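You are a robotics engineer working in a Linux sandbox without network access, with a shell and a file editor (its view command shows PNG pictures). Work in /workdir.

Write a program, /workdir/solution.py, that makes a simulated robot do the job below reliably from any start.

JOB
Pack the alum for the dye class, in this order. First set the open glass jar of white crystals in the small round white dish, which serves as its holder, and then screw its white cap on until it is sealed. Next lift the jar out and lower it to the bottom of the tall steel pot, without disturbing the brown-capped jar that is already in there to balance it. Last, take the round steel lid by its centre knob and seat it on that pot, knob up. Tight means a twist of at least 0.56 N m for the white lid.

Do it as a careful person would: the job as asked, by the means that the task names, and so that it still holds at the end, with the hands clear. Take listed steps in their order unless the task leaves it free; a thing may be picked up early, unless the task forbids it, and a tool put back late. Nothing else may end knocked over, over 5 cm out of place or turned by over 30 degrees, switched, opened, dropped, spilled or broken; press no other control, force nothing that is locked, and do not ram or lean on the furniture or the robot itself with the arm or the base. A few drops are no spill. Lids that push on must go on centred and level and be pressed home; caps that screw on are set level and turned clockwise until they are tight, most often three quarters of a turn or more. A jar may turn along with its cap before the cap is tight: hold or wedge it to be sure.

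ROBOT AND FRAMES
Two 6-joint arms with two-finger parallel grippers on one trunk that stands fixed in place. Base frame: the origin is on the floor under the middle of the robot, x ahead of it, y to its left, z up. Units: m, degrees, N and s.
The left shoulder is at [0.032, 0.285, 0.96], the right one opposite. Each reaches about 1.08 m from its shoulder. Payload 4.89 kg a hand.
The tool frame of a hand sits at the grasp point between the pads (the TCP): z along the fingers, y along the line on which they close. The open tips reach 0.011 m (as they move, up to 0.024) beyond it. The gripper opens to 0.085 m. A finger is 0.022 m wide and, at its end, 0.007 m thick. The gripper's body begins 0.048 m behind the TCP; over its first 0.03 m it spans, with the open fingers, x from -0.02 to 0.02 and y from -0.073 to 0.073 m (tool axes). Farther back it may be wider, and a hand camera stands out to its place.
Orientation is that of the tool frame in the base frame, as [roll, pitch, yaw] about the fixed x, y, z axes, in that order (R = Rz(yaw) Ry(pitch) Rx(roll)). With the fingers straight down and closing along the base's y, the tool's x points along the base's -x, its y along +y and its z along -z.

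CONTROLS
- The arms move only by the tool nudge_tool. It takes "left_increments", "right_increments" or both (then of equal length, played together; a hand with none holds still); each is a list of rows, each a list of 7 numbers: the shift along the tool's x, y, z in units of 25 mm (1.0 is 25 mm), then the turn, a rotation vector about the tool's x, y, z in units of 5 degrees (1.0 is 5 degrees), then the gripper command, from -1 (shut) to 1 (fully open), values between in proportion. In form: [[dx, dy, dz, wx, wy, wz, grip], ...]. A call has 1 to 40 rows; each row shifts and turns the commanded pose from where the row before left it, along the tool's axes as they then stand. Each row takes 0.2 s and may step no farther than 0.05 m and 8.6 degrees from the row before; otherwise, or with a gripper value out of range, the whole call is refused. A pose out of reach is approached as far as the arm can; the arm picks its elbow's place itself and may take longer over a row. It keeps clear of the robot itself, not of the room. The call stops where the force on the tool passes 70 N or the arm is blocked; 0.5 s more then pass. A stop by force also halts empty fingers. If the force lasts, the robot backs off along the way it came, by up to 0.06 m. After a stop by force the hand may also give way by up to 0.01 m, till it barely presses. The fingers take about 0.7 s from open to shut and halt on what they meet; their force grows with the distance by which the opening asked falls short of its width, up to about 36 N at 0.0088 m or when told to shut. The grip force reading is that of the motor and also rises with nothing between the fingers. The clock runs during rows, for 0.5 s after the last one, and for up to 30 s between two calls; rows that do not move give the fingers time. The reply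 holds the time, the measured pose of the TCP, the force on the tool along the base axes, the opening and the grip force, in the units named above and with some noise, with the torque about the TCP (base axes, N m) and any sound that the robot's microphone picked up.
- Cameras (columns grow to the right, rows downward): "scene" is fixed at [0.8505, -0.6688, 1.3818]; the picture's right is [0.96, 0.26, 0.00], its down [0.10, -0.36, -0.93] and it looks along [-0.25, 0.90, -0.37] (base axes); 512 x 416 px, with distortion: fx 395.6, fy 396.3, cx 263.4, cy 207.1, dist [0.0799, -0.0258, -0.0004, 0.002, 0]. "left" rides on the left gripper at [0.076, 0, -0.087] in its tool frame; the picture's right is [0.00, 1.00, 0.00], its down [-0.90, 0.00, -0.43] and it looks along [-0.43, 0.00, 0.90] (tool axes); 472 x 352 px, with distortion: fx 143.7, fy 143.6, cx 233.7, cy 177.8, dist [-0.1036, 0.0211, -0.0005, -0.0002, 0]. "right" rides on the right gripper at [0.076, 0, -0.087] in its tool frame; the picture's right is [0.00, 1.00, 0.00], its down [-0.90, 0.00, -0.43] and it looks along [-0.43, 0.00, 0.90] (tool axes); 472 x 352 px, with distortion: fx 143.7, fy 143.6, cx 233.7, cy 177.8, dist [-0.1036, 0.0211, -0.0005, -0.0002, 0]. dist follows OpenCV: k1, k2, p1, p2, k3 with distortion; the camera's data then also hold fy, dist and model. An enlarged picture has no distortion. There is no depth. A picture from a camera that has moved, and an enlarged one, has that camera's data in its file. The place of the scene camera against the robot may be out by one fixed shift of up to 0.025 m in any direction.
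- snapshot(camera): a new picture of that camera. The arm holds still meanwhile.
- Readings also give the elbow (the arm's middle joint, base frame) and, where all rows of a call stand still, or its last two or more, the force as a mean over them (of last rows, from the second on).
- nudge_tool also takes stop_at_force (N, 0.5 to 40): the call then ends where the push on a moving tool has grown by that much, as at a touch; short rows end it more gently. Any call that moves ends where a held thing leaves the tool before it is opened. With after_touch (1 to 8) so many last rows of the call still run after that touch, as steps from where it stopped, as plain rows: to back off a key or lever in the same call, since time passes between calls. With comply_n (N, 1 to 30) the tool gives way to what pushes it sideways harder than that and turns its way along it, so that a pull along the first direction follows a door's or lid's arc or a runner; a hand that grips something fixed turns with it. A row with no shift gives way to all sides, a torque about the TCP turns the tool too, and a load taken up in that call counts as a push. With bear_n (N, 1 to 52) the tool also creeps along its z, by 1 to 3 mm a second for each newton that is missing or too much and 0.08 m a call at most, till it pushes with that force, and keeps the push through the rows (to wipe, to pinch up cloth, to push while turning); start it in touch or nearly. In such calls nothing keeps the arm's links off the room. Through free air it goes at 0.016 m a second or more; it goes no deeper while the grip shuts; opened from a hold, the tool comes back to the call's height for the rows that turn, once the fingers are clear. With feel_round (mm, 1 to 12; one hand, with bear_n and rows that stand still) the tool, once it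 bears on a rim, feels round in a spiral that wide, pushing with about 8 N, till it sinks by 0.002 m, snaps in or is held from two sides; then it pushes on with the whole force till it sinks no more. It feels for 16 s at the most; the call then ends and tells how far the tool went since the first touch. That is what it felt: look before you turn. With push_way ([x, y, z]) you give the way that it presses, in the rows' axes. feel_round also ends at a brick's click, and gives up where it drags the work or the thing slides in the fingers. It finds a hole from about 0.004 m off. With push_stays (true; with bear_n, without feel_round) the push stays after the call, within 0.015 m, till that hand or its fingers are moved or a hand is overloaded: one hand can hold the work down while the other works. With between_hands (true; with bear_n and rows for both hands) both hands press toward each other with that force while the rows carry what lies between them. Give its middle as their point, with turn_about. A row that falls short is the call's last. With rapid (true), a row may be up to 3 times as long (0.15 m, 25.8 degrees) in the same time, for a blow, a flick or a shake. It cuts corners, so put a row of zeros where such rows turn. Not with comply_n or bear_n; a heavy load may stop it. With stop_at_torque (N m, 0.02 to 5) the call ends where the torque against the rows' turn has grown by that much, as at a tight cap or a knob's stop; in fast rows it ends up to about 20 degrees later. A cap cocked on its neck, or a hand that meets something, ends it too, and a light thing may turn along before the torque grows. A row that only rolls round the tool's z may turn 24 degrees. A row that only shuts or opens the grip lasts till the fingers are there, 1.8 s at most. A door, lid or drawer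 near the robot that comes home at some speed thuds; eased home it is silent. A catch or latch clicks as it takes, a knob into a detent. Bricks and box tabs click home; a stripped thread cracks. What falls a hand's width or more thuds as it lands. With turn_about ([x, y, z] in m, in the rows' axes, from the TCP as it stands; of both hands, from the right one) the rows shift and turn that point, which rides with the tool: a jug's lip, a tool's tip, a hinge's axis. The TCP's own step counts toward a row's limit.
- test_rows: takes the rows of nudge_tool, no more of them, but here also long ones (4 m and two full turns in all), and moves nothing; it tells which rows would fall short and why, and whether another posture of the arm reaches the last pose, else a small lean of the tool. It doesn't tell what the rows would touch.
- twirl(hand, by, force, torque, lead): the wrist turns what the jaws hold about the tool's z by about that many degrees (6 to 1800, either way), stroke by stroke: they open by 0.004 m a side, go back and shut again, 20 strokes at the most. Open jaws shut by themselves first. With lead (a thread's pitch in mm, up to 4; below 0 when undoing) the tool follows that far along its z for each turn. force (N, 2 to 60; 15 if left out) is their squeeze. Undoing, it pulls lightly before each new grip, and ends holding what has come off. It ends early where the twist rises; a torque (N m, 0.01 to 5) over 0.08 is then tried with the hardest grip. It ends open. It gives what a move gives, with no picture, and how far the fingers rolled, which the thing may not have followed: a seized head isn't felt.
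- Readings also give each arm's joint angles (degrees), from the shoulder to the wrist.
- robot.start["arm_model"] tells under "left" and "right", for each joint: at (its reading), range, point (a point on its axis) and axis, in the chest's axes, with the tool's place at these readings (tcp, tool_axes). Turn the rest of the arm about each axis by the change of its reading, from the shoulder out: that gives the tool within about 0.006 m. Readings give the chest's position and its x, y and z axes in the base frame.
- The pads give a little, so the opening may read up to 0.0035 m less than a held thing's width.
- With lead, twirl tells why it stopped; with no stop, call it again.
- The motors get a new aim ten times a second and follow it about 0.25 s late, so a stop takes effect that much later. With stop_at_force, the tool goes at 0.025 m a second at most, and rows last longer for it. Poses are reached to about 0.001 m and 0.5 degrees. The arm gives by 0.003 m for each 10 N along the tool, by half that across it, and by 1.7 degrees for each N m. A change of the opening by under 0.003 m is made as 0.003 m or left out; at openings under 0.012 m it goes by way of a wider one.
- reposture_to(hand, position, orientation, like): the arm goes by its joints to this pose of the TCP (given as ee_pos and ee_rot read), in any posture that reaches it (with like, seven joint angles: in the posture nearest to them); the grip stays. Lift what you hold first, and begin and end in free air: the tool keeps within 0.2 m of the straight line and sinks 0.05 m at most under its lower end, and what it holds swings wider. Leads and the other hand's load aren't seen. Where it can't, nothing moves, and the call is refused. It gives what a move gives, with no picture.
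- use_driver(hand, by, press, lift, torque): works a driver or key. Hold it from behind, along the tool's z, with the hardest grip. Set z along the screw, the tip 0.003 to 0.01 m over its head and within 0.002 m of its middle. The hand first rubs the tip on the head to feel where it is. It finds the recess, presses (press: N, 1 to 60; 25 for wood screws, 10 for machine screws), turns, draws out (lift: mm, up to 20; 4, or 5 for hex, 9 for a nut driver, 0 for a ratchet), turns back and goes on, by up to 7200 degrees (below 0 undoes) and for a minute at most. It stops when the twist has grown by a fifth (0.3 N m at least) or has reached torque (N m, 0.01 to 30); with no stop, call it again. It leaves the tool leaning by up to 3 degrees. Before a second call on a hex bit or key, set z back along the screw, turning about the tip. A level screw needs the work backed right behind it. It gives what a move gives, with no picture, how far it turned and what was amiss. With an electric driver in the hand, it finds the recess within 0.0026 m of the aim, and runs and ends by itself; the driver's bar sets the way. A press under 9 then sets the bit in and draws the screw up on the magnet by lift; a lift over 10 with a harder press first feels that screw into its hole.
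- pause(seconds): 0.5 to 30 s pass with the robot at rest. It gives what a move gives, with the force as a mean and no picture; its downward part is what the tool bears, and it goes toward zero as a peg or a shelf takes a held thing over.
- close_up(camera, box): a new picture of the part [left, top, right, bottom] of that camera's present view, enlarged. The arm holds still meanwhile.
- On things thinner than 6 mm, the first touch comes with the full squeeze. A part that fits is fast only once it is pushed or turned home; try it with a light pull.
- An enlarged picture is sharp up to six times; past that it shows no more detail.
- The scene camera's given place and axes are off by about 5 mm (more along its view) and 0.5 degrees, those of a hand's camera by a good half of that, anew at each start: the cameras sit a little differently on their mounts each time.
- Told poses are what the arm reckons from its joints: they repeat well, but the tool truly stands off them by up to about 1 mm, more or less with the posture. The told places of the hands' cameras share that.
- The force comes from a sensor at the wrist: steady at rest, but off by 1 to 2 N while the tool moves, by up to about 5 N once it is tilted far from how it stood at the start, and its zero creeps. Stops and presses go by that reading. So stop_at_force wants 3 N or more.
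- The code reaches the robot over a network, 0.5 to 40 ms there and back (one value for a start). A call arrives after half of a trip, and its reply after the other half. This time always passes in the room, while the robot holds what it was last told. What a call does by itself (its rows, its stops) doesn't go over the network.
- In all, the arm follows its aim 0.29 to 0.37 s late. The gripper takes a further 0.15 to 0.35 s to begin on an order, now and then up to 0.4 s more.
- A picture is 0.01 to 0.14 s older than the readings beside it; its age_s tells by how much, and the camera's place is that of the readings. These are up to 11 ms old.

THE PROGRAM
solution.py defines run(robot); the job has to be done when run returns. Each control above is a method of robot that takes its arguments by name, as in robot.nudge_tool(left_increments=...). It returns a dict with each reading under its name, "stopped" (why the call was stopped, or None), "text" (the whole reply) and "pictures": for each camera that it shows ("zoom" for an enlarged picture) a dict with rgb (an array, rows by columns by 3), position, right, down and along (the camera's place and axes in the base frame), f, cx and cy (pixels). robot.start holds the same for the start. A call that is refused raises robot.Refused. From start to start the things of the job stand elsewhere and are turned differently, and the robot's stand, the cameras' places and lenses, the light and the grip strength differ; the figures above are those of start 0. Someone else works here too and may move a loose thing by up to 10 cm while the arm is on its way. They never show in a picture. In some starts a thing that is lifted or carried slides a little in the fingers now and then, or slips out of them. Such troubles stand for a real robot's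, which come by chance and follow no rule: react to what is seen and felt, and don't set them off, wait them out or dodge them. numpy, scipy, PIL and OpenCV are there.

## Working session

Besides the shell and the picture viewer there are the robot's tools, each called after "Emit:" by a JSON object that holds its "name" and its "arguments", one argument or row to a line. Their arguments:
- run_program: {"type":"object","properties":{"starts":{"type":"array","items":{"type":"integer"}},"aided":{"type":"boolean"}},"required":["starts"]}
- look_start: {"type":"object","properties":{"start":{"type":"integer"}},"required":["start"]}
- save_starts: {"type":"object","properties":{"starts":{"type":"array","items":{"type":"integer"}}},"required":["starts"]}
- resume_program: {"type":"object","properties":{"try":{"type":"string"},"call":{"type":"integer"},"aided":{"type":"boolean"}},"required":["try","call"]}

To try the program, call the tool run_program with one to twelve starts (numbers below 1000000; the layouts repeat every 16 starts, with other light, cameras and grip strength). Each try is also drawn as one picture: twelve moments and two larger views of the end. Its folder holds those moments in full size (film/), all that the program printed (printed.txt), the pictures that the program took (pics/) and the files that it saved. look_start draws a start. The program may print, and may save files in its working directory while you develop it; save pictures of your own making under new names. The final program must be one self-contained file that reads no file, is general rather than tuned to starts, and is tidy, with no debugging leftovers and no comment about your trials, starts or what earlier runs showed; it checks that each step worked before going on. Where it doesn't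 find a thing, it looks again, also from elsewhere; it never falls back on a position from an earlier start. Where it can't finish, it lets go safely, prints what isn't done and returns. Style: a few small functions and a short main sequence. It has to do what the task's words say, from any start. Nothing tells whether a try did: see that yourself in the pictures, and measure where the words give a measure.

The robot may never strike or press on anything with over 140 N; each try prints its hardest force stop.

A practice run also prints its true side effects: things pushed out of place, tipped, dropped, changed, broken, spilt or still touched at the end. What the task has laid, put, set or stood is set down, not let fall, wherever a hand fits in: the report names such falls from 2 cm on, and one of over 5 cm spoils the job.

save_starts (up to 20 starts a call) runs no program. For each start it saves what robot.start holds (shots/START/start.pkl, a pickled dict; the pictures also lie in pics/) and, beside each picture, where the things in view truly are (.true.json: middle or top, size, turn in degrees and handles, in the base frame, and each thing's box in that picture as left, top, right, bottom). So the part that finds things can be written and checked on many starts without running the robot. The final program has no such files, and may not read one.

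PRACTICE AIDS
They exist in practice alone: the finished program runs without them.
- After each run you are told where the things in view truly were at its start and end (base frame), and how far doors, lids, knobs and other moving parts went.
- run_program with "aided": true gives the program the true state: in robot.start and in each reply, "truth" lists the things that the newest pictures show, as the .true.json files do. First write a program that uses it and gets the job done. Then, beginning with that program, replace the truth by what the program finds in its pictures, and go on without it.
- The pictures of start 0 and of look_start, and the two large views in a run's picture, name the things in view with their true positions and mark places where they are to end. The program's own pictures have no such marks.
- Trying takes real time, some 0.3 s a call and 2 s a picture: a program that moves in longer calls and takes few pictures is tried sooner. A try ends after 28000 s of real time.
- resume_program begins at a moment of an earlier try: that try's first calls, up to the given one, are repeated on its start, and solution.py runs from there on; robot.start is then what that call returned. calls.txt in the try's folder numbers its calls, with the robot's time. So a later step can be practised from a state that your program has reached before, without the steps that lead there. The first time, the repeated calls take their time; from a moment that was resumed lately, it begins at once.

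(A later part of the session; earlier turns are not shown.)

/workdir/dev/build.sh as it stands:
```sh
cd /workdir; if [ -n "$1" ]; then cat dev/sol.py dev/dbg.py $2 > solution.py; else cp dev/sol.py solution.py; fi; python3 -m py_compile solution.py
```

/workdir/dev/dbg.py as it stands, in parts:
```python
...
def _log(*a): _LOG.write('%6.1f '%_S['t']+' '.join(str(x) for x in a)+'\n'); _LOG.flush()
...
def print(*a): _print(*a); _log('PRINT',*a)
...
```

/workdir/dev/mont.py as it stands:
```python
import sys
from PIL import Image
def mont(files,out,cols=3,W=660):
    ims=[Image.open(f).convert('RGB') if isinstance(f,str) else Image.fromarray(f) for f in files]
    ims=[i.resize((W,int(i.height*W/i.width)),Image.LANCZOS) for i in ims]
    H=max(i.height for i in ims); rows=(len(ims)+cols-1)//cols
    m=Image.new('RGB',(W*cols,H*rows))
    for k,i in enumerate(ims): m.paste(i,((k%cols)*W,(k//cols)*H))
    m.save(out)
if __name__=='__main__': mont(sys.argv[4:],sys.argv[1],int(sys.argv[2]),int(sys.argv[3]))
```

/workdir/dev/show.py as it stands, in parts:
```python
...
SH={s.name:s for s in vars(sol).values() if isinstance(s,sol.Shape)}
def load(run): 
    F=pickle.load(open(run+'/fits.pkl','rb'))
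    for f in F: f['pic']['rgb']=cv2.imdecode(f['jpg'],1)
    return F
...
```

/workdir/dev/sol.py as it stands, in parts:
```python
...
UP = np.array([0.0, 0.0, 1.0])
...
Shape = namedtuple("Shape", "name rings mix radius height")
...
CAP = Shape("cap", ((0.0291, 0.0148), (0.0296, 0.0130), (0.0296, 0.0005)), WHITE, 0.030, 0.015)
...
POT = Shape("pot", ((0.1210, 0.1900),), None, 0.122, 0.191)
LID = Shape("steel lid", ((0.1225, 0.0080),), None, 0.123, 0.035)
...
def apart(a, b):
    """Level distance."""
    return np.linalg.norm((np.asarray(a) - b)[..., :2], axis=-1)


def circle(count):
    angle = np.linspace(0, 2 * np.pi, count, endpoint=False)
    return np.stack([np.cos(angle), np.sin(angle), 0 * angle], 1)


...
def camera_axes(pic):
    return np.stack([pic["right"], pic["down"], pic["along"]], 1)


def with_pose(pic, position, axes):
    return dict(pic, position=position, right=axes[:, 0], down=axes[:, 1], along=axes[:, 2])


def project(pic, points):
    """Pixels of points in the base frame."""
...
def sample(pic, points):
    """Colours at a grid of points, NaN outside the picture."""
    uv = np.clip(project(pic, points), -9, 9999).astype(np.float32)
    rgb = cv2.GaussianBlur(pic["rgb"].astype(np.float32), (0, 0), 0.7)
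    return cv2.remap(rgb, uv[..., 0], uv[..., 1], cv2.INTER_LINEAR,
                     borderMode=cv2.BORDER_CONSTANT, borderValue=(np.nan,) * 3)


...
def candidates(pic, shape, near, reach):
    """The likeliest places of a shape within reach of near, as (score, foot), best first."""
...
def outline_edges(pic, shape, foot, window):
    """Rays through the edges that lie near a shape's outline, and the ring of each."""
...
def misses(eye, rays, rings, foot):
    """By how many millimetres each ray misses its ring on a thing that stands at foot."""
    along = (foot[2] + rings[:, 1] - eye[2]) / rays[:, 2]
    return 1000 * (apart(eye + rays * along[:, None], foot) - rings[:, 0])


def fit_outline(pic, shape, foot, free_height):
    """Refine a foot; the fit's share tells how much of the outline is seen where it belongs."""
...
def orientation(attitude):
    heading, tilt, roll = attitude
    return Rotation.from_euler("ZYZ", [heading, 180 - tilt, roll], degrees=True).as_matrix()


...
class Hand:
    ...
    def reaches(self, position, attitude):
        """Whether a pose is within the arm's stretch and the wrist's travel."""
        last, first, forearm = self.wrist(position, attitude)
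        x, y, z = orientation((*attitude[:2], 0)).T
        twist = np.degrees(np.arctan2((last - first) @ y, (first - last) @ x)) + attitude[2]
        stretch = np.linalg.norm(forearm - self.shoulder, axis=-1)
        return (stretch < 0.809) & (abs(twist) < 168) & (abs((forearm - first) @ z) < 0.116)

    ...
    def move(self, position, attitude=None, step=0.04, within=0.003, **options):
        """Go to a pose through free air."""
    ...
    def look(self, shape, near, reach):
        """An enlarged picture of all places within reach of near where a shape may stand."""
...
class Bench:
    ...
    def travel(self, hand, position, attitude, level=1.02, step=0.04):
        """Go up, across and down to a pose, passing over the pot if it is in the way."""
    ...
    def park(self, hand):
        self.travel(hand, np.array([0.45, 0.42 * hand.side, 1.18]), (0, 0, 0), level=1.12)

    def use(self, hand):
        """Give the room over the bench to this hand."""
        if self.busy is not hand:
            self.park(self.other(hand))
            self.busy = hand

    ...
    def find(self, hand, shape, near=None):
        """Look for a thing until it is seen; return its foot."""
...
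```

```bash
cd /workdir; for r in runs/018*; do echo $r; grep "JUDGE\|== lower\|leant" $r/log.txt | cut -c1-150; done
```

```text
runs/018_start13
  82.4 JUDGE False [-185.3  369.2 -180.3] true [-184.  370.  -66.] 0 pot [0.887, -0.03, 0.956]
 131.5 == lower -> 0.0011926461697695512
 145.4 JUDGE True [-0.2  0.4  1.1] true [  0.   1. 118.] 0 pot [0.887, -0.03, 0.956]
 165.9 JUDGE offset (0, 0.003, 0)
 169.9 == lower -> 0.003048017346833465
 183.8 JUDGE True [0.8 0.1 1.1] true [  0.   1. 118.] 0 pot [0.887, -0.03, 0.956]
 204.6 JUDGE offset (0, -0.003, 0)
 209.5 == lower -> 0.005233491928846368
 223.2 JUDGE True [ 0.2 -1.   1. ] true [  0.  -1. 118.] 0 pot [0.887, -0.03, 0.956]
 244.1 JUDGE offset (-0.003, 0, 0)
 248.0 == lower -> 0.003251340615673115
 262.0 JUDGE True [ 0.2 -0.1  1. ] true [  0.   0. 118.] 0 pot [0.887, -0.03, 0.956]
 282.9 JUDGE offset (0, 0.0045, 0)
 286.8 == lower -> 0.003980020935312023
 300.7 JUDGE True [ 0.5 -0.   1.3] true [  0.   0. 118.] 0 pot [0.887, -0.03, 0.956]
 321.6 JUDGE offset (-0.0045, 0, 0)
 326.7 == lower -> 0.004768655883139017
 340.5 JUDGE True [ 0.4 -0.2  1.1] true [  0.   0. 118.] 0 pot [0.887, -0.03, 0.956]
 361.4 JUDGE offset (0, -0.0045, 0)
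 383.6 JUDGE True [0.7 0.3 1. ] true [  0.   0. 118.] 0 pot [0.887, -0.03, 0.956]
 403.9 JUDGE offset (-0.01, 0, 0)
 407.9 == lower -> 0.00721726819471491
 428.0 JUDGE False [-9.9 -0.9  8.7] true [-10.  -1. 121.] 4 pot [0.887, -0.03, 0.956]
 440.4 JUDGE False [-9.9 -1.2  8.5] true [-10.  -1. 121.] 4 pot [0.887, -0.03, 0.956]
 473.2 JUDGE True [1.4 1.5 1.9] true [  1.   1. 119.] 0 pot [0.887, -0.03, 0.956]
 494.2 JUDGE offset (-0.012, 0.012, 0)
 501.7 == lower -> 0.00595103225151572
 893.3 JUDGE False [-13.7  13.    6.8] true [-13.  12. 122.] 7 pot [0.887, -0.03, 0.956]
runs/018_start15
  83.0 JUDGE False [-149.4  326.3 -185.4] true [-149.  324.  -66.] 0 pot [0.937, -0.08, 0.956]
 115.6 JUDGE False [ -87.4  328.8 -184. ] true [-87. 329. -66.] 0 pot [0.937, -0.08, 0.956]
 161.0 == lower -> 0.0016504837448922949
 175.2 JUDGE True [-0.3 -0.4  1.7] true [  0.  -1. 118.] 0 pot [0.937, -0.08, 0.956]
 196.4 JUDGE offset (0, 0.003, 0)
 202.6 == lower -> 0.00325114146796901
 216.9 JUDGE True [-0.1  1.   1.7] true [  0.   1. 118.] 0 pot [0.937, -0.08, 0.956]
 237.9 JUDGE offset (0, -0.003, 0)
 242.8 == lower -> 0.004731645259054229
 257.0 JUDGE True [-0.2  0.   1.7] true [  0.  -1. 118.] 0 pot [0.937, -0.08, 0.956]
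 279.0 JUDGE offset (-0.003, 0, 0)
 284.1 == lower -> 0.005545573976798224
 298.3 JUDGE True [-0.5  0.3  1.7] true [  0.   0. 118.] 0 pot [0.937, -0.08, 0.956]
 319.5 JUDGE offset (0, 0.0045, 0)
 324.5 == lower -> 0.004818877872875715
 338.8 JUDGE True [-0.3  0.8  1.8] true [  0.   0. 118.] 0 pot [0.937, -0.08, 0.956]
 359.9 JUDGE offset (-0.0045, 0, 0)
 363.7 == lower -> 0.007071804437150719
 384.2 JUDGE False [-6.4 -0.4  2.6] true [ -6.   0. 122.] 2 pot [0.937, -0.08, 0.956]
 396.8 JUDGE False [-6.2 -0.2  2.7] true [ -6.   0. 122.] 2 pot [0.937, -0.08, 0.956]
 429.8 JUDGE True [0.6 0.6 1.5] true [  1.   1. 118.] 0 pot [0.937, -0.08, 0.956]
 450.5 JUDGE offset (0, -0.0045, 0)
 473.3 JUDGE True [-0.  -0.3  1.9] true [  0.   1. 118.] 0 pot [0.937, -0.082, 0.956]
 494.5 JUDGE offset (-0.01, 0, 0)
 498.4 == lower -> 0.007517422635051618
 518.9 JUDGE False [-10.3  -2.1   6. ] true [-10.   0. 122.] 4 pot [0.937, -0.082, 0.956]
 531.4 JUDGE False [-10.1  -2.1   5.6] true [-10.   0. 122.] 4 pot [0.937, -0.082, 0.956]
 554.7 JUDGE False [-10.   -2.3   5.5] true [-10.   0. 122.] 4 pot [0.937, -0.082, 0.956]
 577.9 JUDGE False [-10.3  -2.3   5.8] true [-10.   0. 122.] 4 pot [0.937, -0.082, 0.956]
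 601.0 JUDGE False [-10.1  -2.3   5.5] true [-10.   0. 122.] 4 pot [0.937, -0.082, 0.956]
 624.4 JUDGE False [-10.   -2.5   5.9] true [-10.   0. 122.] 4 pot [0.937, -0.082, 0.956]
 647.7 JUDGE False [-10.2  -2.3   6.2] true [-10.   0. 122.] 4 pot [0.937, -0.082, 0.956]
 670.9 JUDGE False [-10.2  -2.4   5.7] true [-10.   0. 122.] 4 pot [0.937, -0.082, 0.956]
```

```bash
cd /workdir; cp dev/sol.py dev/sol_v2.py
cat > dev/spout.py <<'E'

def _step(b):
    pot=b.find(b.left,POT); tip=pot+(.122,-.03,.205); out=[]
    for hand,att,d in ((b.left,(-40,35,-180),.10),(b.right,(15,35,-180),.10),(b.right,(50,60,-180),.16),(b.left,(-70,65,-180),.2)):
        pos=tip-d*orientation(att)[:,2]
        if not hand.reaches(pos,att): _log('no reach',att); continue
        b.use(hand); b.travel(hand,pos,att,level=1.16)
        pic=hand.look(CAP,tip-UP*.015,.03); out.append(pic)
        hand.move(hand.position+(-.08,0,.05))
        b.park(hand)
    _pk.dump((out,pot),open('spout.pkl','wb'))
STEPS=(STEPS[0],('spout',_step))
E
sh dev/build.sh dbg dev/spout.py
```

```text
(no output)
```

Emit:
{"name": "run_program", "arguments": {
  "starts": [0],
  "aided": true
}}

```text
start 0: the program ran to its end; ended at 93 s after 36 calls; force stops 0; side effects: none; picture: runs/019_start0/film.png
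truly, at the start (base frame, m): alum jar middle [0.619, -0.065, 0.909], turned 104.0 degrees; weighing dish top [0.687, 0.059, 0.868], turned 27.0 degrees; mordant pot middle [0.887, 0.02, 0.956], turned -91.0 degrees; stock pot lid middle [0.746, 0.407, 0.89], turned -71.0 degrees
truly, at the end (base frame, m): alum jar middle [0.619, -0.065, 0.909], turned 104.0 degrees; weighing dish top [0.687, 0.059, 0.868], turned 27.0 degrees; mordant pot middle [0.887, 0.02, 0.956], turned -91.0 degrees; stock pot lid middle [0.746, 0.407, 0.89], turned -71.0 degrees; sponge middle [0.7, -0.61, 0.876]; white lid middle [0.67, -0.19, 0.867], turned -90.0 degrees
truly, parts that move: woad dye bottle pump slides from 0 (shut) to 13 (open) mm: -0 at the start, -0 to -0 on the way, -0 at the end; dye bench second drawer slides from 0 (shut) to 340 (open) mm: 0 at the start, 0 to 0 on the way, 0 at the end; weld dye bottle pump slides from 0 (shut) to 13 (open) mm: -0 at the start, -0 to -0 on the way, -0 at the end
The alum is packed.
```

```bash
cd /workdir; tail -3 runs/019_start0/log.txt | cut -c1-150; grep "no reach" runs/019_start0/log.txt; cat > dev/sp2.py <<'E'
import sys,pickle,cv2,numpy as np
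sys.path.insert(0,'/workdir/dev')
from sol import *
pics,pot=pickle.load(open('/workdir/runs/019_start0/spout.pkl','rb')); pot=np.array([.887,.02,.86])
ims=[]
for p in pics:
    im=p['rgb'].copy(); print(im.shape,p['position'],p['f'])
    for z,c in ((.192,(255,0,0)),(.205,(0,255,0))):
        for u in project(p,pot+.1225*circle(240)+UP*z):
            if abs(u).max()<3000: cv2.circle(im,(int(u[0]),int(u[1])),1,c,-1)
    ims.append(cv2.copyMakeBorder(im,0,max(0,520-im.shape[0]),0,4,0)[:520])
cv2.imwrite('/tmp/show.png',np.hstack(ims)[...,::-1])
E
python3 dev/sp2.py
```

```text
  91.7 #35 L 21  [0.4511, 0.4211, 1.1788] [-180.0, 0.3, 179.7] F [0.2, -0.3, 0.1] Tz 0.0 w 0.0851 q 98.9 -20.6  
  91.7 ===== drawing back
  92.8 #36 R 2  [0.4498, -0.42, 1.1798] [180.0, -0.3, 180.0] F [0.1, 0.4, 0.4] Tz 0.02 w 0.0851 q 98.5 -20.1  
  86.7 no reach (-40, 35, -180)
  86.7 no reach (15, 35, -180)
  86.7 no reach (50, 60, -180)
  86.7 no reach (-70, 65, -180)Traceback (most recent call last):
  File "/workdir/dev/sp2.py", line 12, in <module>
    cv2.imwrite('/tmp/show.png',np.hstack(ims)[...,::-1])
                                ~~~~~~~~~^^^^^
    return _nx.concatenate(arrs, 1, dtype=dtype, casting=casting)
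           ~~~~~~~~~~~~~~~^^^^^^^^^^^^^^^^^^^^^^^^^^^^^^^^^^^^^^^
ValueError: need at least one array to concatenate
```

View /tmp/show.png

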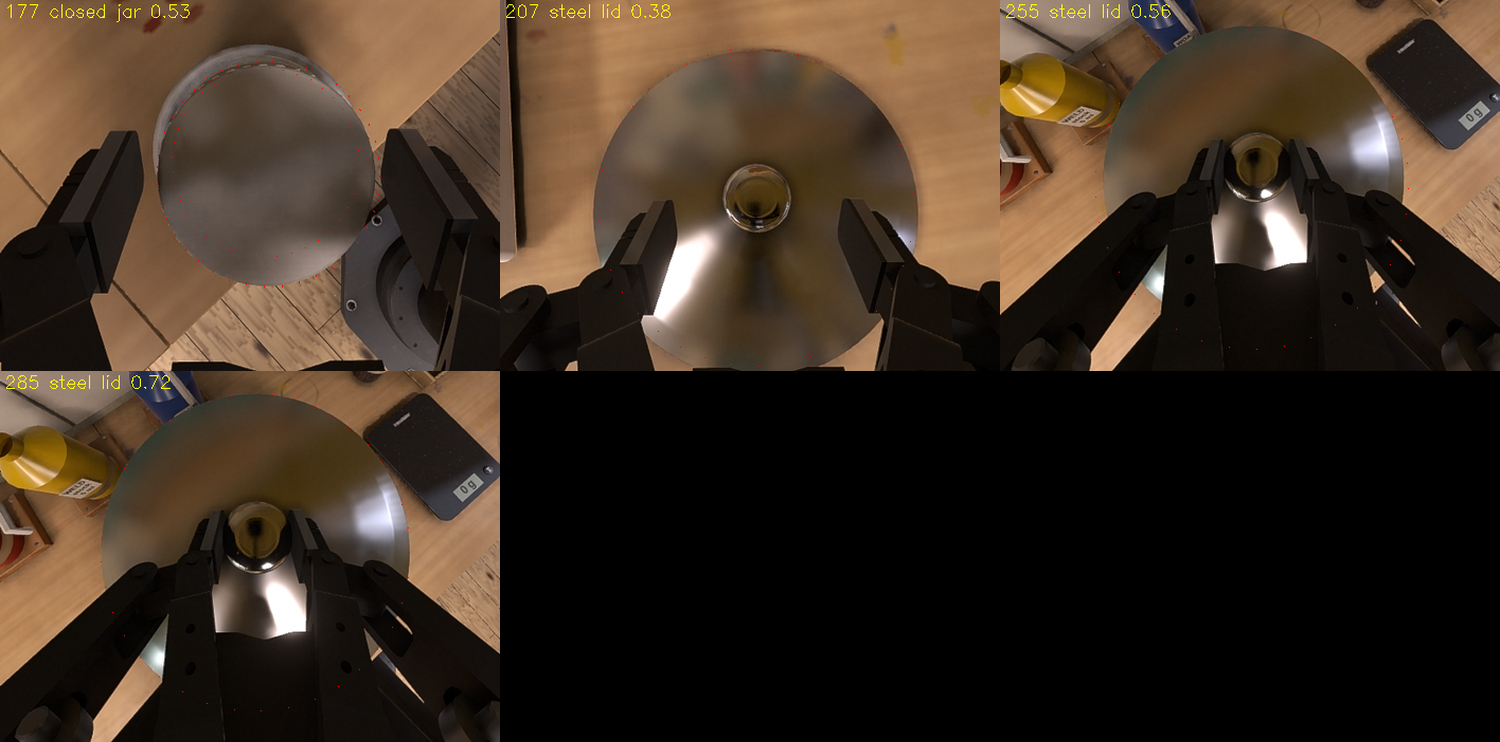

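```bash
cd /workdir; cat > dev/spout.py <<'E'

def _step(b):
    pot=b.find(b.left,POT); tip=pot+(.122,-.03,.205); out=[]
    for hand,p,att in ((b.left,pot+(-.01,.0,.27),(-37,35,-180)),(b.right,pot+(-.0,-.10,.25),(5,45,-180)),(b.right,pot+(.02,-.25,.20),(30,60,0))):
        if not hand.reaches(p,att): _log('no reach',att); continue
        b.use(hand); b.travel(hand,p,att,level=1.12)
        pic=hand.look(CAP,tip-UP*.015,.02); out.append(pic)
        b.park(hand)
    _pk.dump((out,pot),open('spout.pkl','wb'))
STEPS=(STEPS[0],('spout',_step))
E
sh dev/build.sh dbg dev/spout.py; rm /tmp/show.png; sed -i 's/019_start0/020_start0/' dev/sp2.py
```

```text
(no output)
```

Emit:
{"name": "run_program", "arguments": {
  "starts": [0],
  "aided": true
}}

```text
start 0: the program ran to its end; ended at 126 s after 45 calls; force stops 0; side effects: none; picture: runs/020_start0/film.png
truly, at the start (base frame, m): alum jar middle [0.619, -0.065, 0.909], turned 104.0 degrees; weighing dish top [0.687, 0.059, 0.868], turned 27.0 degrees; mordant pot middle [0.887, 0.02, 0.956], turned -91.0 degrees; stock pot lid middle [0.746, 0.407, 0.89], turned -71.0 degrees
truly, at the end (base frame, m): alum jar middle [0.619, -0.065, 0.909], turned 104.0 degrees; weighing dish top [0.687, 0.059, 0.868], turned 27.0 degrees; mordant pot middle [0.887, 0.02, 0.956], turned -91.0 degrees; stock pot lid middle [0.746, 0.407, 0.89], turned -71.0 degrees; sponge middle [0.7, -0.61, 0.876]; white lid middle [0.67, -0.19, 0.867], turned -90.0 degrees
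truly, parts that move: woad dye bottle pump slides from 0 (shut) to 13 (open) mm: -0 at the start, -0 to -0 on the way, -0 at the end; dye bench second drawer slides from 0 (shut) to 340 (open) mm: 0 at the start, 0 to 0 on the way, 0 at the end; weld dye bottle pump slides from 0 (shut) to 13 (open) mm: -0 at the start, -0 to -0 on the way, -0 at the end; madder dye bottle pump slides from 0 (shut) to 13 (open) mm: -0 at the start, -0 to -0 on the way, -0 at the end; dye bench third drawer slides from 0 (shut) to 340 (open) mm: 0 at the start, 0 to 0 on the way, 0 at the end
The alum is packed.
```

```bash
cd /workdir; grep "no reach" runs/020_start0/log.txt; python3 dev/sp2.py
```

```text
 110.2 no reach (5, 45, -180)
(351, 472, 3) [0.88755298 0.0094296  1.2401215 ] 745.5
(351, 472, 3) [ 0.81344863 -0.28727916  1.04015085] 1294.5
```

View /tmp/show.png

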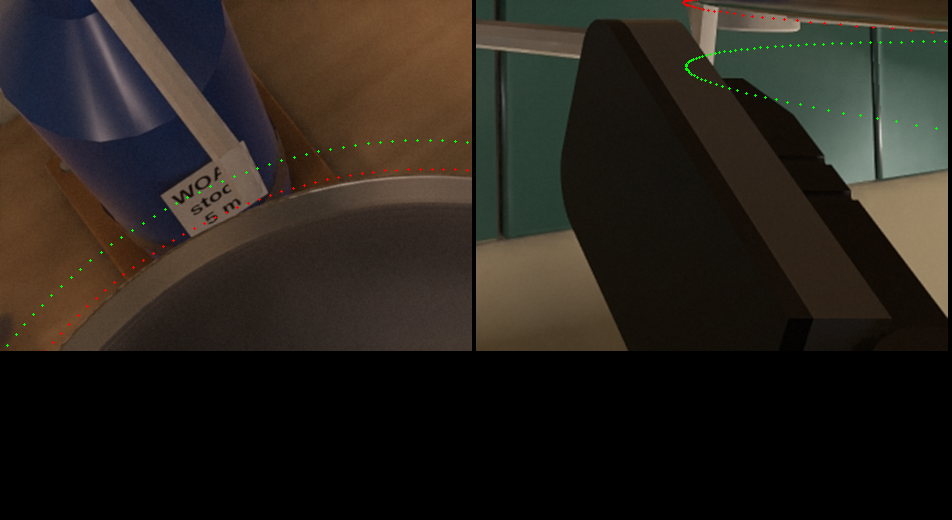

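```bash
cd /workdir; cat dev/show.py | head -20; cat > dev/e5.py <<'E'
import sys,glob,numpy as np,pickle
sys.path.insert(0,'/workdir/dev')
import show
from sol import *
np.set_printoptions(precision=1,suppress=True,floatmode='fixed',linewidth=200)
D=[]
for run in sorted(glob.glob('/workdir/runs/01[35678]_*')):
    seen=set()
    for f in show.load(run):
        t=f['truth']
        if f['shape']!='steel lid' or f['n'] in seen or not t: continue
        seen.add(f['n']); tf=np.array([*t['centre'][:2],t['centre'][2]-.030])
        if apart(tf,f['near'])>.03: continue
        d=np.linalg.norm(f['pic']['position']-tf)
        if t['tilt']<1 and np.random.rand()<.6: continue
        p=f['pic']; p['rgb']=cv2.imencode('.png',p['rgb'])[1]
        D.append(dict(run=run[-11:],n=f['n'],pic=p,near=f['near'],tf=tf,tilt=t['tilt'],d=d,t=t))
pickle.dump(D,open('/tmp/lids.pkl','wb')); print(len(D),sum(d['tilt']>=2 for d in D),D[0]['t'])
E
python3 dev/e5.py
```

```text
# usage: python3 dev/show.py rundir n1 n2 ... -> /tmp/show.png : fitted pictures with the fitted outline drawn
import sys,pickle,cv2,numpy as np
sys.path.insert(0,'/workdir/dev')
import sol
from mont import mont
SH={s.name:s for s in vars(sol).values() if isinstance(s,sol.Shape)}
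def load(run): 
    F=pickle.load(open(run+'/fits.pkl','rb'))
    for f in F: f['pic']['rgb']=cv2.imdecode(f['jpg'],1)
    return F
def draw(f,lines=True):
    im=f['pic']['rgb'].copy(); im=cv2.resize(im,None,fx=1,fy=1)
    if lines:
        for r,h in SH[f['shape']].rings:
            for u,v in sol.project(f['pic'],f['foot']+sol.circle(40)*r+sol.UP*h):
                if 0<=u<im.shape[1] and 0<=v<im.shape[0]: im[int(v+.5)%im.shape[0],int(u+.5)%im.shape[1]]=(255,0,0)
    cv2.putText(im,'%d %s %.2f'%(f['n'],f['shape'],f['share']),(4,16),0,.55,(255,255,0),1)
    return im
if __name__=='__main__':
    F=load(sys.argv[1]); ns=[int(a) for a in sys.argv[2:]]
281 114 {'name': 'stock pot lid', 'centre': [0.805, 0.261, 0.89], 'size': [0.245, 0.245, 0.06], 'yaw': -58.0, 'tilt': 0, 'foot_top_z': [0.86, 0.92], 'handles': [[0.805, 0.261, 0.914]]}
```

```bash
cd /workdir; cat > dev/e6.py <<'E'
import sys,numpy as np,pickle,time
sys.path.insert(0,'/workdir/dev')
from sol import *
np.set_printoptions(precision=1,suppress=True,floatmode='fixed',linewidth=200)
D=pickle.load(open('/tmp/lids.pkl','rb'))
for d in D: d['pic']['rgb']=cv2.imdecode(d['pic']['rgb'],1)
if __name__=='__main__':
  from mont import mont
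  ims=[]
  sel=[d for d in D if d['tilt']<1][::14][:8]+[d for d in D if d['tilt']>=4][::12][:4]
  for d in sel:
    x,y=np.mgrid[-80:80,-80:80]*.0004
    im=np.nan_to_num(sample(d['pic'],np.dstack([-x,-y,.054+0*x])+d['tf'])).astype(np.uint8).copy()
    for a in circle(24): cv2.circle(im,(int(80+a[0]*.0205/.0004),int(80+a[1]*.0205/.0004)),0,(255,0,0),-1)
    cv2.putText(im,'%.2f t%d'%(d['d'],d['tilt']),(2,12),0,.4,(255,255,0),1); ims.append(im)
  cv2.imwrite('/tmp/show.png',np.vstack([np.hstack(ims[:6]),np.hstack(ims[6:12])])[...,::-1])
E
python3 dev/e6.py
```

```text
(no output)
```

View /tmp/show.png

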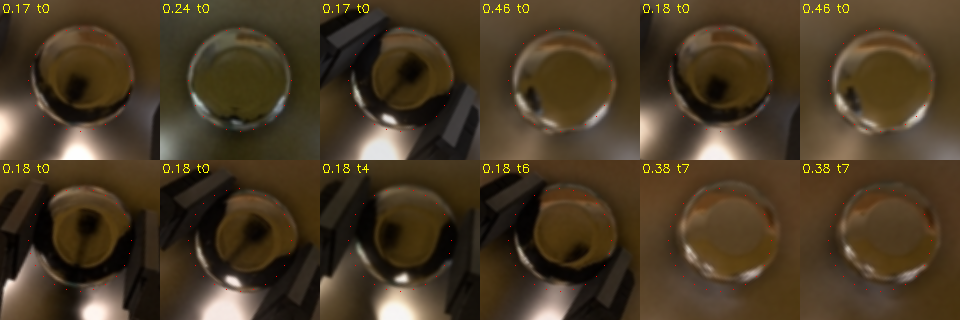

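```bash
cd /workdir; cat > dev/e7.py <<'E'
from e6 import *
import collections
KN=Shape("knob",((0.0202,0.054),),None,0.0205,0.06)
def upright(pic,foot,lean):
    back=Rotation.from_rotvec(-lean).as_matrix()
    return with_pose(pic,foot+back@(pic["position"]-foot),back@camera_axes(pic))
def fit_lid(pic,foot,knob):
    """foot from the edge, knob: foot of a level lid under the knob"""
    lean=np.cross(UP,(knob-foot)*(1,1,0))/0.11
    foot=(foot+knob)/2
    for window in (0.012,0.008,0.005,0.003):
        view=upright(pic,foot,lean)
        e=[outline_edges(view,LID,foot,window),outline_edges(view,KN,foot,min(window/3,.003) if window>.004 else .0015)]
        rays,rings=(np.vstack(a) for a in zip(*e))
        rays=rays@camera_axes(view)
        def res(x):
            v=upright(pic,foot+x[:3]/1000,lean+np.r_[x[3:],0]/100)
            return misses(v["position"],rays@camera_axes(v).T,rings,foot+x[:3]/1000)
        if len(rays)<24: return foot,lean,0,0
        r=least_squares(res,np.zeros(5),loss="cauchy",f_scale=.6); x=r.x
        foot,lean=foot+x[:3]/1000,lean+np.r_[x[3:],0]/100
    n=len(e[0][0])
    return foot,lean,(abs(r.fun[:n])<1).sum()/120,(abs(r.fun[n:])<.5).sum()/120
if __name__=='__main__':
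  G=collections.defaultdict(list); t0=time.time()
  for d in D:
    pic=d['pic']; C=candidates(pic,LID,d['near'],.028); s,foot=C[0]
    K=candidates(pic,KN,foot,.02)
    best=max((fit_lid(pic,foot,k) for sk,k in K if sk>.7*K[0][0]),key=lambda f:f[2]+f[3])
    f,lean,a,b=best; c=f+Rotation.from_rotvec(lean).apply(UP*.03)-UP*.03
    row=[s*100,K[0][0]*100,a*100,b*100,*(c-d['tf'])*1000,np.degrees(np.linalg.norm(lean))-d['tilt']]
    G['in' if d['d']<.2 else 'near' if d['d']<.3 else 'far',min(d['tilt'],4)//2*2].append(row)
    if abs(row[-1])>1.8 or np.abs(row[4:7]).max()>4.5: print(d['run'],d['n'],d['tilt'],'%.2f'%d['d'],np.array(row))
  print((time.time()-t0)/len(D))
  for k in sorted(G):
    a=np.array(G[k]); print(k,len(a),'min',a[:,:4].min(0).round(),'med',np.median(a,0),'sd',a[:,4:].std(0))
E
cd dev; python3 e7.py | tail -40
```

```text
018_start13 313 7 0.38 [73.5 60.4 51.7 51.7  1.0 -1.7  5.2 -5.3]
018_start13 315 7 0.38 [72.9 62.1 49.2 64.2  1.3 -1.7  4.5 -4.9]
018_start13 328 7 0.37 [55.7 53.5 65.8 42.5  5.3 -6.3 -1.8 -4.5]
018_start13 330 7 0.37 [57.0 53.0 60.0 42.5  5.2 -6.7 -3.8 -3.7]
018_start13 337 7 0.38 [73.1 63.2 45.0 59.2  1.3 -1.7  4.8 -5.0]
018_start13 339 7 0.38 [72.4 61.2 45.0 57.5  1.4 -1.6  4.5 -5.1]
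018_start13 352 7 0.38 [54.3 54.2 44.2 45.0  3.1 -3.9  0.8 -5.2]
018_start13 354 7 0.38 [57.2 53.1 47.5 52.5  3.5 -4.5 -0.3 -5.3]
018_start13 361 7 0.38 [73.7 65.0 50.0 55.8  1.2 -1.5  5.1 -4.8]
018_start13 363 7 0.38 [73.5 56.9 44.2 49.2  1.4 -1.5  4.7 -4.8]
018_start13 376 7 0.38 [54.2 54.6 46.7 55.0  3.3 -4.7 -0.4 -5.4]
018_start13 378 7 0.38 [56.7 52.1 66.7 45.0  5.4 -6.8 -4.4 -3.6]
018_start13 385 7 0.38 [73.4 64.1 53.3 55.8  1.5 -1.5  4.6 -4.5]
018_start13 387 7 0.38 [73.0 62.6 47.5 70.8  1.4 -1.4  5.2 -5.0]
018_start13 400 7 0.38 [53.7 55.1 67.5 52.5  6.5 -7.2 -5.4 -3.4]
018_start13 402 7 0.38 [57.1 52.4 67.5 36.7  5.8 -6.5 -4.1 -3.7]
018_start13 409 7 0.38 [72.8 61.4 50.0 54.2  1.2 -1.8  4.9 -5.1]
018_start13 411 7 0.38 [73.4 62.9 45.8 46.7  1.3 -1.8  4.6 -5.3]
018_start13 424 7 0.37 [55.0 53.2 66.7 32.5  5.3 -6.3 -3.3 -3.7]
018_start13 426 7 0.37 [56.7 53.2 45.0 50.8  3.1 -3.7  1.0 -5.2]
018_start15 65 0 0.18 [34.9 66.9 81.7 24.2  0.8 -4.4  1.6  2.3]
018_start15 86 0 0.18 [28.4 65.4 65.0 31.7 -1.2 -5.2  1.9  2.5]
018_start15 130 0 0.18 [28.5 66.3 70.8 35.8 -1.8 -3.9  2.4  1.9]
018_start15 134 0 0.18 [32.7 66.4 70.0 32.5 -1.3 -3.7  1.6  2.0]
018_start15 153 0 0.18 [32.4 65.9 68.3 39.2 -1.4 -3.9  2.2  1.8]
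018_start15 175 0 0.18 [31.2 66.5 71.7 40.0 -1.7 -4.3  2.3  1.9]
018_start15 227 5 0.18 [31.3 64.1 75.0 33.3 -2.2 -4.6  1.7  0.2]
018_start15 242 0 0.18 [29.1 66.8 76.7 36.7 -2.2 -4.9  2.3  2.3]
018_start15 254 4 0.38 [42.1 42.5 49.2 41.7  7.5 -3.3 -4.7 -3.1]
018_start15 300 4 0.37 [45.4 46.5 44.2 45.0  6.8 -2.6 -4.3 -3.2]
0.11505413819038146
('far', 0) 24 min [39.0 46.0 71.0 33.0] med [69.4 60.3 92.5 61.2  1.2 -1.1  0.6  0.3] sd [1.4 1.0 1.1 1.1]
('far', 2) 6 min [38.0 44.0 66.0 32.0] med [51.4 50.4 74.2 37.1  0.9 -1.3  0.3 -0.2] sd [0.2 0.2 0.3 0.1]
('far', 4) 78 min [40.0 41.0 44.0 27.0] med [63.1 59.3 70.0 54.6  1.9 -2.1  0.9 -0.7] sd [1.8 1.8 2.6 2.0]
('in', 0) 126 min [23.0 43.0 60.0 21.0] med [34.0 65.1 75.0 49.6  0.7 -2.6  1.3  0.6] sd [1.4 2.1 0.6 0.9]
('in', 2) 10 min [23.0 40.0 48.0 33.0] med [30.3 56.4 72.1 63.3 -0.0 -3.1  1.5  0.0] sd [1.1 1.7 1.1 1.3]
('in', 4) 10 min [24.0 40.0 66.0 33.0] med [34.4 58.9 72.9 64.6  0.7 -2.9  1.5 -0.3] sd [1.1 1.5 0.3 0.6]
('near', 0) 17 min [50.0 58.0 78.0 62.0] med [59.0 59.8 87.5 77.5  1.1 -1.3  1.1  0.3] sd [1.0 0.7 0.6 0.2]
('near', 2) 1 min [52.0 62.0 69.0 79.0] med [51.9 61.9 69.2 79.2  0.7 -0.9  1.5 -0.2] sd [0.0 0.0 0.0 0.0]
('near', 4) 9 min [50.0 59.0 63.0 75.0] med [51.6 63.2 70.8 85.8  0.7 -0.9  1.4 -0.5] sd [0.3 0.9 0.3 0.1]
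```

```bash
cd /workdir; cat > dev/e8.py <<'E'
import sys,glob,numpy as np,pickle
sys.path.insert(0,'/workdir/dev')
import show
from sol import *
np.set_printoptions(precision=1,suppress=True,floatmode='fixed',linewidth=200)
KN=Shape("knob",((0.0202,0.054),),None,0.0205,0.06)
def lev(p,v):
    r=p['right']*(1,1,0); r=r/np.linalg.norm(r); return np.array([v@np.cross(UP,r),-v@r,v[2]])*1000
for run in ('013_start5','015_start10','017_start13','015_start6'):
    seen=set(); k0=None; arm=False
    for f in show.load('/workdir/runs/'+run):
        t=f['truth']; p=f['pic']
        if f['shape']!='steel lid' or f['n'] in seen or not t: continue
        seen.add(f['n']); k=np.array(t['handles'][0])
        if not f['free']: arm=True; continue
        if np.linalg.norm(k-p['position'])>.15: continue
        C=candidates(p,KN,f['near'],.016); kf=max((fit_outline(p,KN,c,True) for s,c in C if s>.7*C[0][0]),key=lambda x:x.share)
        cur=[lev(p,x-p['position']) for x in (k,f['foot'],kf.foot,C[0][1])]
        if arm: k0=cur; arm=False; continue
        d=[a-b for a,b in zip(cur,k0)]
        if abs(d[0]).max()>2 or run=='015_start6': print(run,f['n'],'tilt',t['tilt'],'true knob',d[0],'low',round((t['foot_top_z'][0]-k[2]+.054)*1000),'| rim',d[1],'%.2f'%f['share'],'| knob',d[2],'%.2f'%kf.share)
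E
python3 dev/e8.py
```

```text
013_start5 234 tilt 4 true knob [-1.1  1.6 -7.7] low -12 | rim [-5.4 10.7 -2.2] 0.52 | knob [-5.6  7.1 -5.3] 0.56
013_start5 236 tilt 10 true knob [-2.6  0.6 -8.6] low -28 | rim [-0.8 21.9 -6.4] 0.76 | knob [-6.8  6.1 -6.5] 0.67
015_start10 255 tilt 1 true knob [-1.2 -0.8 -4.9] low -3 | rim [-4.7  3.2  0.9] 0.56 | knob [ 1.7  0.7 -4.1] 0.53
017_start13 53 tilt 2 true knob [-0.8  2.6 -3.4] low -3 | rim [-0.3  5.2 -2.9] 0.67 | knob [-1.1  1.3 -1.2] 0.77
017_start13 55 tilt 1 true knob [-1.6  2.0 -3.5] low -3 | rim [-1.0  2.8 -2.9] 0.75 | knob [-1.4  0.1 -1.0] 0.82
017_start13 57 tilt 2 true knob [-0.5  2.7 -3.5] low -4 | rim [ 0.9  4.4 -3.0] 0.70 | knob [-0.5  1.0 -1.0] 0.81
017_start13 60 tilt 2 true knob [-1.2  2.0 -3.5] low -7 | rim [-5.1  4.8 -2.6] 0.76 | knob [  1.9  -4.4 -11.6] 0.44
017_start13 93 tilt 1 true knob [ 2.1  0.1 -0.5] low -1 | rim [2.5 0.3 0.0] 0.78 | knob [ 1.3  0.2 -0.0] 0.87
017_start13 130 tilt 2 true knob [-2.2  0.9 -8.0] low -4 | rim [-6.8  1.0 -0.8] 0.47 | knob [-2.5 -0.4 -7.4] 0.79
017_start13 161 tilt 1 true knob [-0.7 -1.2 -7.5] low -2 | rim [-4.6 -1.0 -1.3] 0.42 | knob [-1.4 -1.1 -6.7] 0.80
017_start13 192 tilt 2 true knob [-0.5  0.7 -6.9] low -5 | rim [-0.1  2.0 -5.1] 0.47 | knob [-0.4 -0.4 -6.4] 0.83
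017_start13 224 tilt 1 true knob [-1.1  1.6 -6.9] low -2 | rim [-3.6  0.6 -1.6] 0.42 | knob [-0.9  0.2 -6.2] 0.78
017_start13 257 tilt 0 true knob [-0.1  2.2 -0.2] low -2 | rim [-0.8  2.1  0.2] 0.68 | knob [-0.6  1.1  0.6] 0.78
015_start6 206 tilt 0 true knob [-0.9 -0.1 -0.2] low 0 | rim [-0.3 -0.0 -0.0] 0.73 | knob [-0.3 -0.2  0.1] 0.47
015_start6 208 tilt 0 true knob [ 0.0  0.2 -0.0] low 0 | rim [-0.3 -0.0  0.1] 0.77 | knob [-0.3 -0.1 -0.0] 0.41
015_start6 210 tilt 0 true knob [-0.4  0.1 -0.2] low 0 | rim [-0.3 -0.2  0.0] 0.81 | knob [-0.3 -0.0  0.4] 0.40
015_start6 212 tilt 0 true knob [ 0.3 -0.1 -0.0] low 0 | rim [-0.3  0.2  0.1] 0.75 | knob [-0.2  0.0 -0.8] 0.41
015_start6 214 tilt 0 true knob [0.1 0.1 0.3] low 0 | rim [-0.1  0.3  0.1] 0.70 | knob [-0.1  0.2  0.1] 0.45
015_start6 218 tilt 0 true knob [-0.4  0.6  0.1] low -1 | rim [-1.3  0.1 -0.1] 0.78 | knob [-4.7  5.0  4.1] 0.70
```

```bash
cd /workdir; cat > dev/e9.py <<'E'
import sys,glob,numpy as np,pickle,collections
sys.path.insert(0,'/workdir/dev')
import show
from sol import *
np.set_printoptions(precision=1,suppress=True,floatmode='fixed',linewidth=200)
def meas(pic,shape,near,drops):
    found=sorted((c for d in drops for c in candidates(pic,shape,near-UP*d,.016)),key=lambda c:-c[0])
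    fits=[fit_outline(pic,shape,foot,True) for s,foot in found if s>max(.2,.6*found[0][0])]
    return max((f for f in fits if f.share>=.5 and abs(f.foot[2]-near[2])<.025),key=lambda f:f.share,default=None)
G=collections.defaultdict(list)
for run in ('015_start10','017_start13','015_start6','015_start15','015_start2','013_start5'):
    seen=set()
    for f in show.load('/workdir/runs/'+run):
        t=f['truth']; p=f['pic']; sh=show.SH[f['shape']]._replace(mix=None)
        if f['n'] in seen or not t or f['mix'] or not f['free'] or sh.name=='pot': continue
        seen.add(f['n'])
        if np.linalg.norm(f['near']+UP*sh.rings[0][1]-p['position'])>(.19 if sh.radius>.1 else .135): continue
        if sh.radius>.1 and (t['tilt']>=1 and f['share']<.7):
            print(run,f['n'],t['tilt'],[(lambda r: r and ((r.foot-f['near'])*1000,round(float(r.share),2)))(meas(p,sh,f['near'],d)) for d in ((0,),(0,.008))]); continue
        if f['n']%3: continue
        for up in (0,.005,.009,.014):
            for drops in ((0,),(0,.008)):
                r=meas(p,sh,f['foot']+UP*up,drops); G[sh.name,up,len(drops)].append(-1 if r is None else np.linalg.norm(r.foot-f['foot'])*1000)
for k in sorted(G):
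    a=np.array(G[k]); print(k,len(a),'none',(a<0).sum(),'wrong',(a>2).sum(),'max %.1f'%a.max())
E
python3 dev/e9.py
```

```text
015_start10 255 1 [(array([-1.8,  5.4,  0.8]), 0.56), (array([ 1.3,  1.6, -5.3]), 0.78)]
017_start13 53 2 [(array([ 2.3,  2.6, -3.3]), 0.67), (array([ 2.3,  2.6, -3.3]), 0.67)]
017_start13 130 2 [None, (array([ 2.2,  3.1, -7.9]), 0.75)]
017_start13 161 1 [None, (array([ 1.9,  1.2, -6.8]), 0.71)]
017_start13 192 2 [None, (array([ 1.8,  2.1, -6.6]), 0.76)]
017_start13 224 1 [None, (array([ 0.9,  1.6, -6.4]), 0.75)]
013_start5 234 4 [(array([-1.9,  9.5, -1.9]), 0.52), (array([ 2.4,  8.4, -6.9]), 0.74)]
('cap', 0, 1) 7 none 0 wrong 0 max 0.0
('cap', 0, 2) 7 none 0 wrong 0 max 0.0
('cap', 0.005, 1) 7 none 2 wrong 1 max 9.3
('cap', 0.005, 2) 7 none 0 wrong 0 max 0.0
('cap', 0.009, 1) 7 none 3 wrong 4 max 11.7
('cap', 0.009, 2) 7 none 0 wrong 0 max 0.0
('cap', 0.014, 1) 7 none 5 wrong 2 max 17.2
('cap', 0.014, 2) 7 none 0 wrong 2 max 17.2
('closed jar', 0, 1) 10 none 0 wrong 0 max 0.1
('closed jar', 0, 2) 10 none 0 wrong 0 max 0.1
('closed jar', 0.005, 1) 10 none 1 wrong 0 max 0.2
('closed jar', 0.005, 2) 10 none 0 wrong 0 max 0.2
('closed jar', 0.009, 1) 10 none 4 wrong 4 max 16.6
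('closed jar', 0.009, 2) 10 none 0 wrong 0 max 0.4
('closed jar', 0.014, 1) 10 none 7 wrong 3 max 18.1
('closed jar', 0.014, 2) 10 none 0 wrong 2 max 18.1
('jar', 0, 1) 9 none 0 wrong 0 max 0.0
('jar', 0, 2) 9 none 0 wrong 0 max 0.0
('jar', 0.005, 1) 9 none 7 wrong 2 max 15.9
('jar', 0.005, 2) 9 none 2 wrong 5 max 15.9
('jar', 0.009, 1) 9 none 8 wrong 1 max 18.1
('jar', 0.009, 2) 9 none 0 wrong 0 max 0.0
('jar', 0.014, 1) 9 none 8 wrong 1 max 21.3
('jar', 0.014, 2) 9 none 7 wrong 2 max 15.9
('steel lid', 0, 1) 27 none 0 wrong 0 max 0.1
('steel lid', 0, 2) 27 none 0 wrong 0 max 0.1
('steel lid', 0.005, 1) 27 none 5 wrong 1 max 2.3
('steel lid', 0.005, 2) 27 none 0 wrong 0 max 0.1
('steel lid', 0.009, 1) 27 none 22 wrong 4 max 10.0
('steel lid', 0.009, 2) 27 none 0 wrong 0 max 0.1
('steel lid', 0.014, 1) 27 none 27 wrong 0 max -1.0
('steel lid', 0.014, 2) 27 none 11 wrong 4 max 5.2
```

```bash
cd /workdir; sed -i 's/for drops in ((0,),(0,.008)):/for drops in (np.arange(0,.016,.003),):/; s/for up in (0,.005,.009,.014):/for up in (0,.0015,.0045,.0075,.0135):/; s/for d in ((0,),(0,.008))\]/for d in (np.arange(0,.016,.003),)]/; s/G\[sh.name,up,len(drops)\]/G[sh.name]/; s/if f\[.n.\]%3: continue/pass/; s/for s,foot in found if/for s,foot in found[:5] if/' dev/e9.py; time python3 dev/e9.py
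```

```text
015_start10 255 1 [(array([ 1.3,  1.6, -5.3]), 0.78)]
017_start13 53 2 [(array([ 2.3,  2.6, -3.3]), 0.68)]
017_start13 130 2 [(array([ 2.2,  3.1, -7.9]), 0.78)]
017_start13 161 1 [(array([ 1.9,  1.2, -6.8]), 0.73)]
017_start13 192 2 [(array([ 1.8,  2.1, -6.7]), 0.77)]
017_start13 224 1 [(array([ 0.9,  1.6, -6.4]), 0.74)]
013_start5 234 4 [(array([ 2.3,  8.5, -6.9]), 0.76)]
cap 100 none 0 wrong 0 max 0.0
closed jar 135 none 0 wrong 0 max 0.7
jar 130 none 0 wrong 0 max 0.1
steel lid 390 none 0 wrong 0 max 1.0
real	2m54.082s
user	2m27.822s
sys	0m19.778s
```

```bash
cd /workdir; grep -h "steel lid\*.*tilt [2-9]" runs/018_start15/log.txt | awk '{$1="";print}' | cut -c1-120 | sed -n 1,14p; echo; grep -h "steel lid\*.*tilt [2-9]" runs/018_start13/log.txt | awk '{$1="";print}' | cut -c1-120 | sed -n '2,12p;16,24p'
```

```text
 fit #181 steel lid* free score 0.38 share 0.50 [ 0.9304 -0.0809 1.0472] err [-0.6 -0.9 5.2] tilt 2
 fit #183 steel lid* free score 0.38 share 0.42 [ 0.9326 -0.0808 1.0459] err [ 1.6 -0.8 3.9] tilt 2
 fit #185 steel lid* free score 0.62 share 0.68 [ 0.9314 -0.0816 1.0472] err [ 0.4 -1.6 5.2] tilt 2
 fit #187 steel lid* free score 0.52 share 0.47 [ 0.9338 -0.0818 1.0452] err [ 2.8 -1.8 3.2] tilt 2
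 fit #189 steel lid* free score 0.51 share 0.47 [ 0.9341 -0.0812 1.0448] err [ 3.1 -1.2 2.8] tilt 2
 fit #191 steel lid* free score 0.71 share 0.74 [ 0.9316 -0.0815 1.0473] err [ 0.6 -1.5 5.3] tilt 2
 fit #194 steel lid* free score 0.52 share 0.72 [ 0.9288 -0.0812 1.0492] err [-2.2 -1.2 7.2] tilt 2
 fit #197 steel lid* fixed score 0.35 share 0.65 [ 0.9279 -0.081 1.0492] err [-3.1 -1. 7.2] tilt 2
 fit #199 steel lid* free score 0.32 share 0.57 [ 0.9262 -0.0834 1.0496] err [-3.8 -2.4 8.6] tilt 3
 fit #201 steel lid* free score 0.30 share 0.73 [ 0.9251 -0.0846 1.0604] err [-3.9 -1.6 8.4] tilt 3
 fit #223 steel lid* free score 0.32 share 0.68 [ 0.9355 -0.0825 1.0568] err [-1.5 2.5 7.8] tilt 2
 fit #227 steel lid* free score 0.31 share 0.74 [ 0.9319 -0.081 1.0588] err [-6.1 5. 15.8] tilt 5
 fit #252 steel lid* free score 0.40 share 0.42 [ 0.9294 -0.0833 1.0474] err [ 2.4 -1.3 9.4] tilt 4
 fit #254 steel lid* free score 0.42 share 0.38 [ 0.9304 -0.0839 1.047 ] err [ 3.4 -1.9 9. ] tilt 4

 fit #206 steel lid* free score 0.58 share 0.47 [ 0.8807 -0.0341 1.0481] err [ 3.7 -3.1 13.1] tilt 4
 fit #208 steel lid* free score 0.56 share 0.53 [ 0.8806 -0.0343 1.0484] err [ 3.6 -3.3 13.4] tilt 4
 fit #210 steel lid* free score 0.64 share 0.63 [ 0.8782 -0.0333 1.054 ] err [ 1.2 -2.3 19. ] tilt 4
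 fit #212 steel lid* free score 0.55 share 0.50 [ 0.8803 -0.0342 1.0485] err [ 3.3 -3.2 13.5] tilt 4
 fit #214 steel lid* free score 0.53 share 0.49 [ 0.8802 -0.0345 1.0487] err [ 3.2 -3.5 13.7] tilt 4
 fit #216 steel lid* free score 0.63 share 0.62 [ 0.8781 -0.0335 1.0538] err [ 1.1 -2.5 18.8] tilt 4
 fit #219 steel lid* free score 0.55 share 0.77 [ 0.8725 -0.0345 1.0484] err [-4.5 -3.5 13.4] tilt 4
 fit #222 steel lid* fixed score 0.39 share 0.55 [ 0.871 -0.0347 1.0484] err [-6. -3.7 13.4] tilt 4
 fit #224 steel lid* free score 0.34 share 0.72 [ 0.8654 -0.042 1.0504] err [-8.6 -6. 17.4] tilt 6
 fit #226 steel lid* free score 0.35 share 0.72 [ 0.8658 -0.0425 1.0603] err [-8.2 -6.5 17.3] tilt 6
 fit #256 steel lid* free score 0.55 share 0.49 [ 0.8763 -0.0217 1.055 ] err [ 2.3 -3.7 23. ] tilt 7
 fit #265 steel lid* free score 0.73 share 0.51 [ 0.8746 -0.019 1.0519] err [ 0.6 -1. 19.9] tilt 7
 fit #267 steel lid* free score 0.73 share 0.56 [ 0.8746 -0.019 1.0518] err [ 0.6 -1. 19.8] tilt 7
 fit #280 steel lid* free score 0.55 share 0.48 [ 0.8766 -0.0224 1.0543] err [ 2.6 -4.4 22.3] tilt 7
 fit #282 steel lid* free score 0.57 share 0.48 [ 0.8761 -0.0221 1.0546] err [ 2.1 -4.1 22.6] tilt 7
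 fit #284 steel lid* free score 0.67 share 0.42 [ 0.874 -0.0159 1.0489] err [ 0. 2.1 16.9] tilt 7
 fit #286 steel lid* free score 0.68 share 0.42 [ 0.8737 -0.0155 1.0489] err [-0.3 2.5 16.9] tilt 7
 fit #289 steel lid* free score 0.73 share 0.57 [ 0.8746 -0.0193 1.0518] err [ 0.6 -1.3 19.8] tilt 7
 fit #291 steel lid* free score 0.73 share 0.55 [ 0.8747 -0.019 1.0519] err [ 0.7 -1. 19.9] tilt 7
 fit #304 steel lid* free score 0.56 share 0.49 [ 0.8761 -0.0216 1.0551] err [ 2.1 -3.6 23.1] tilt 7
```

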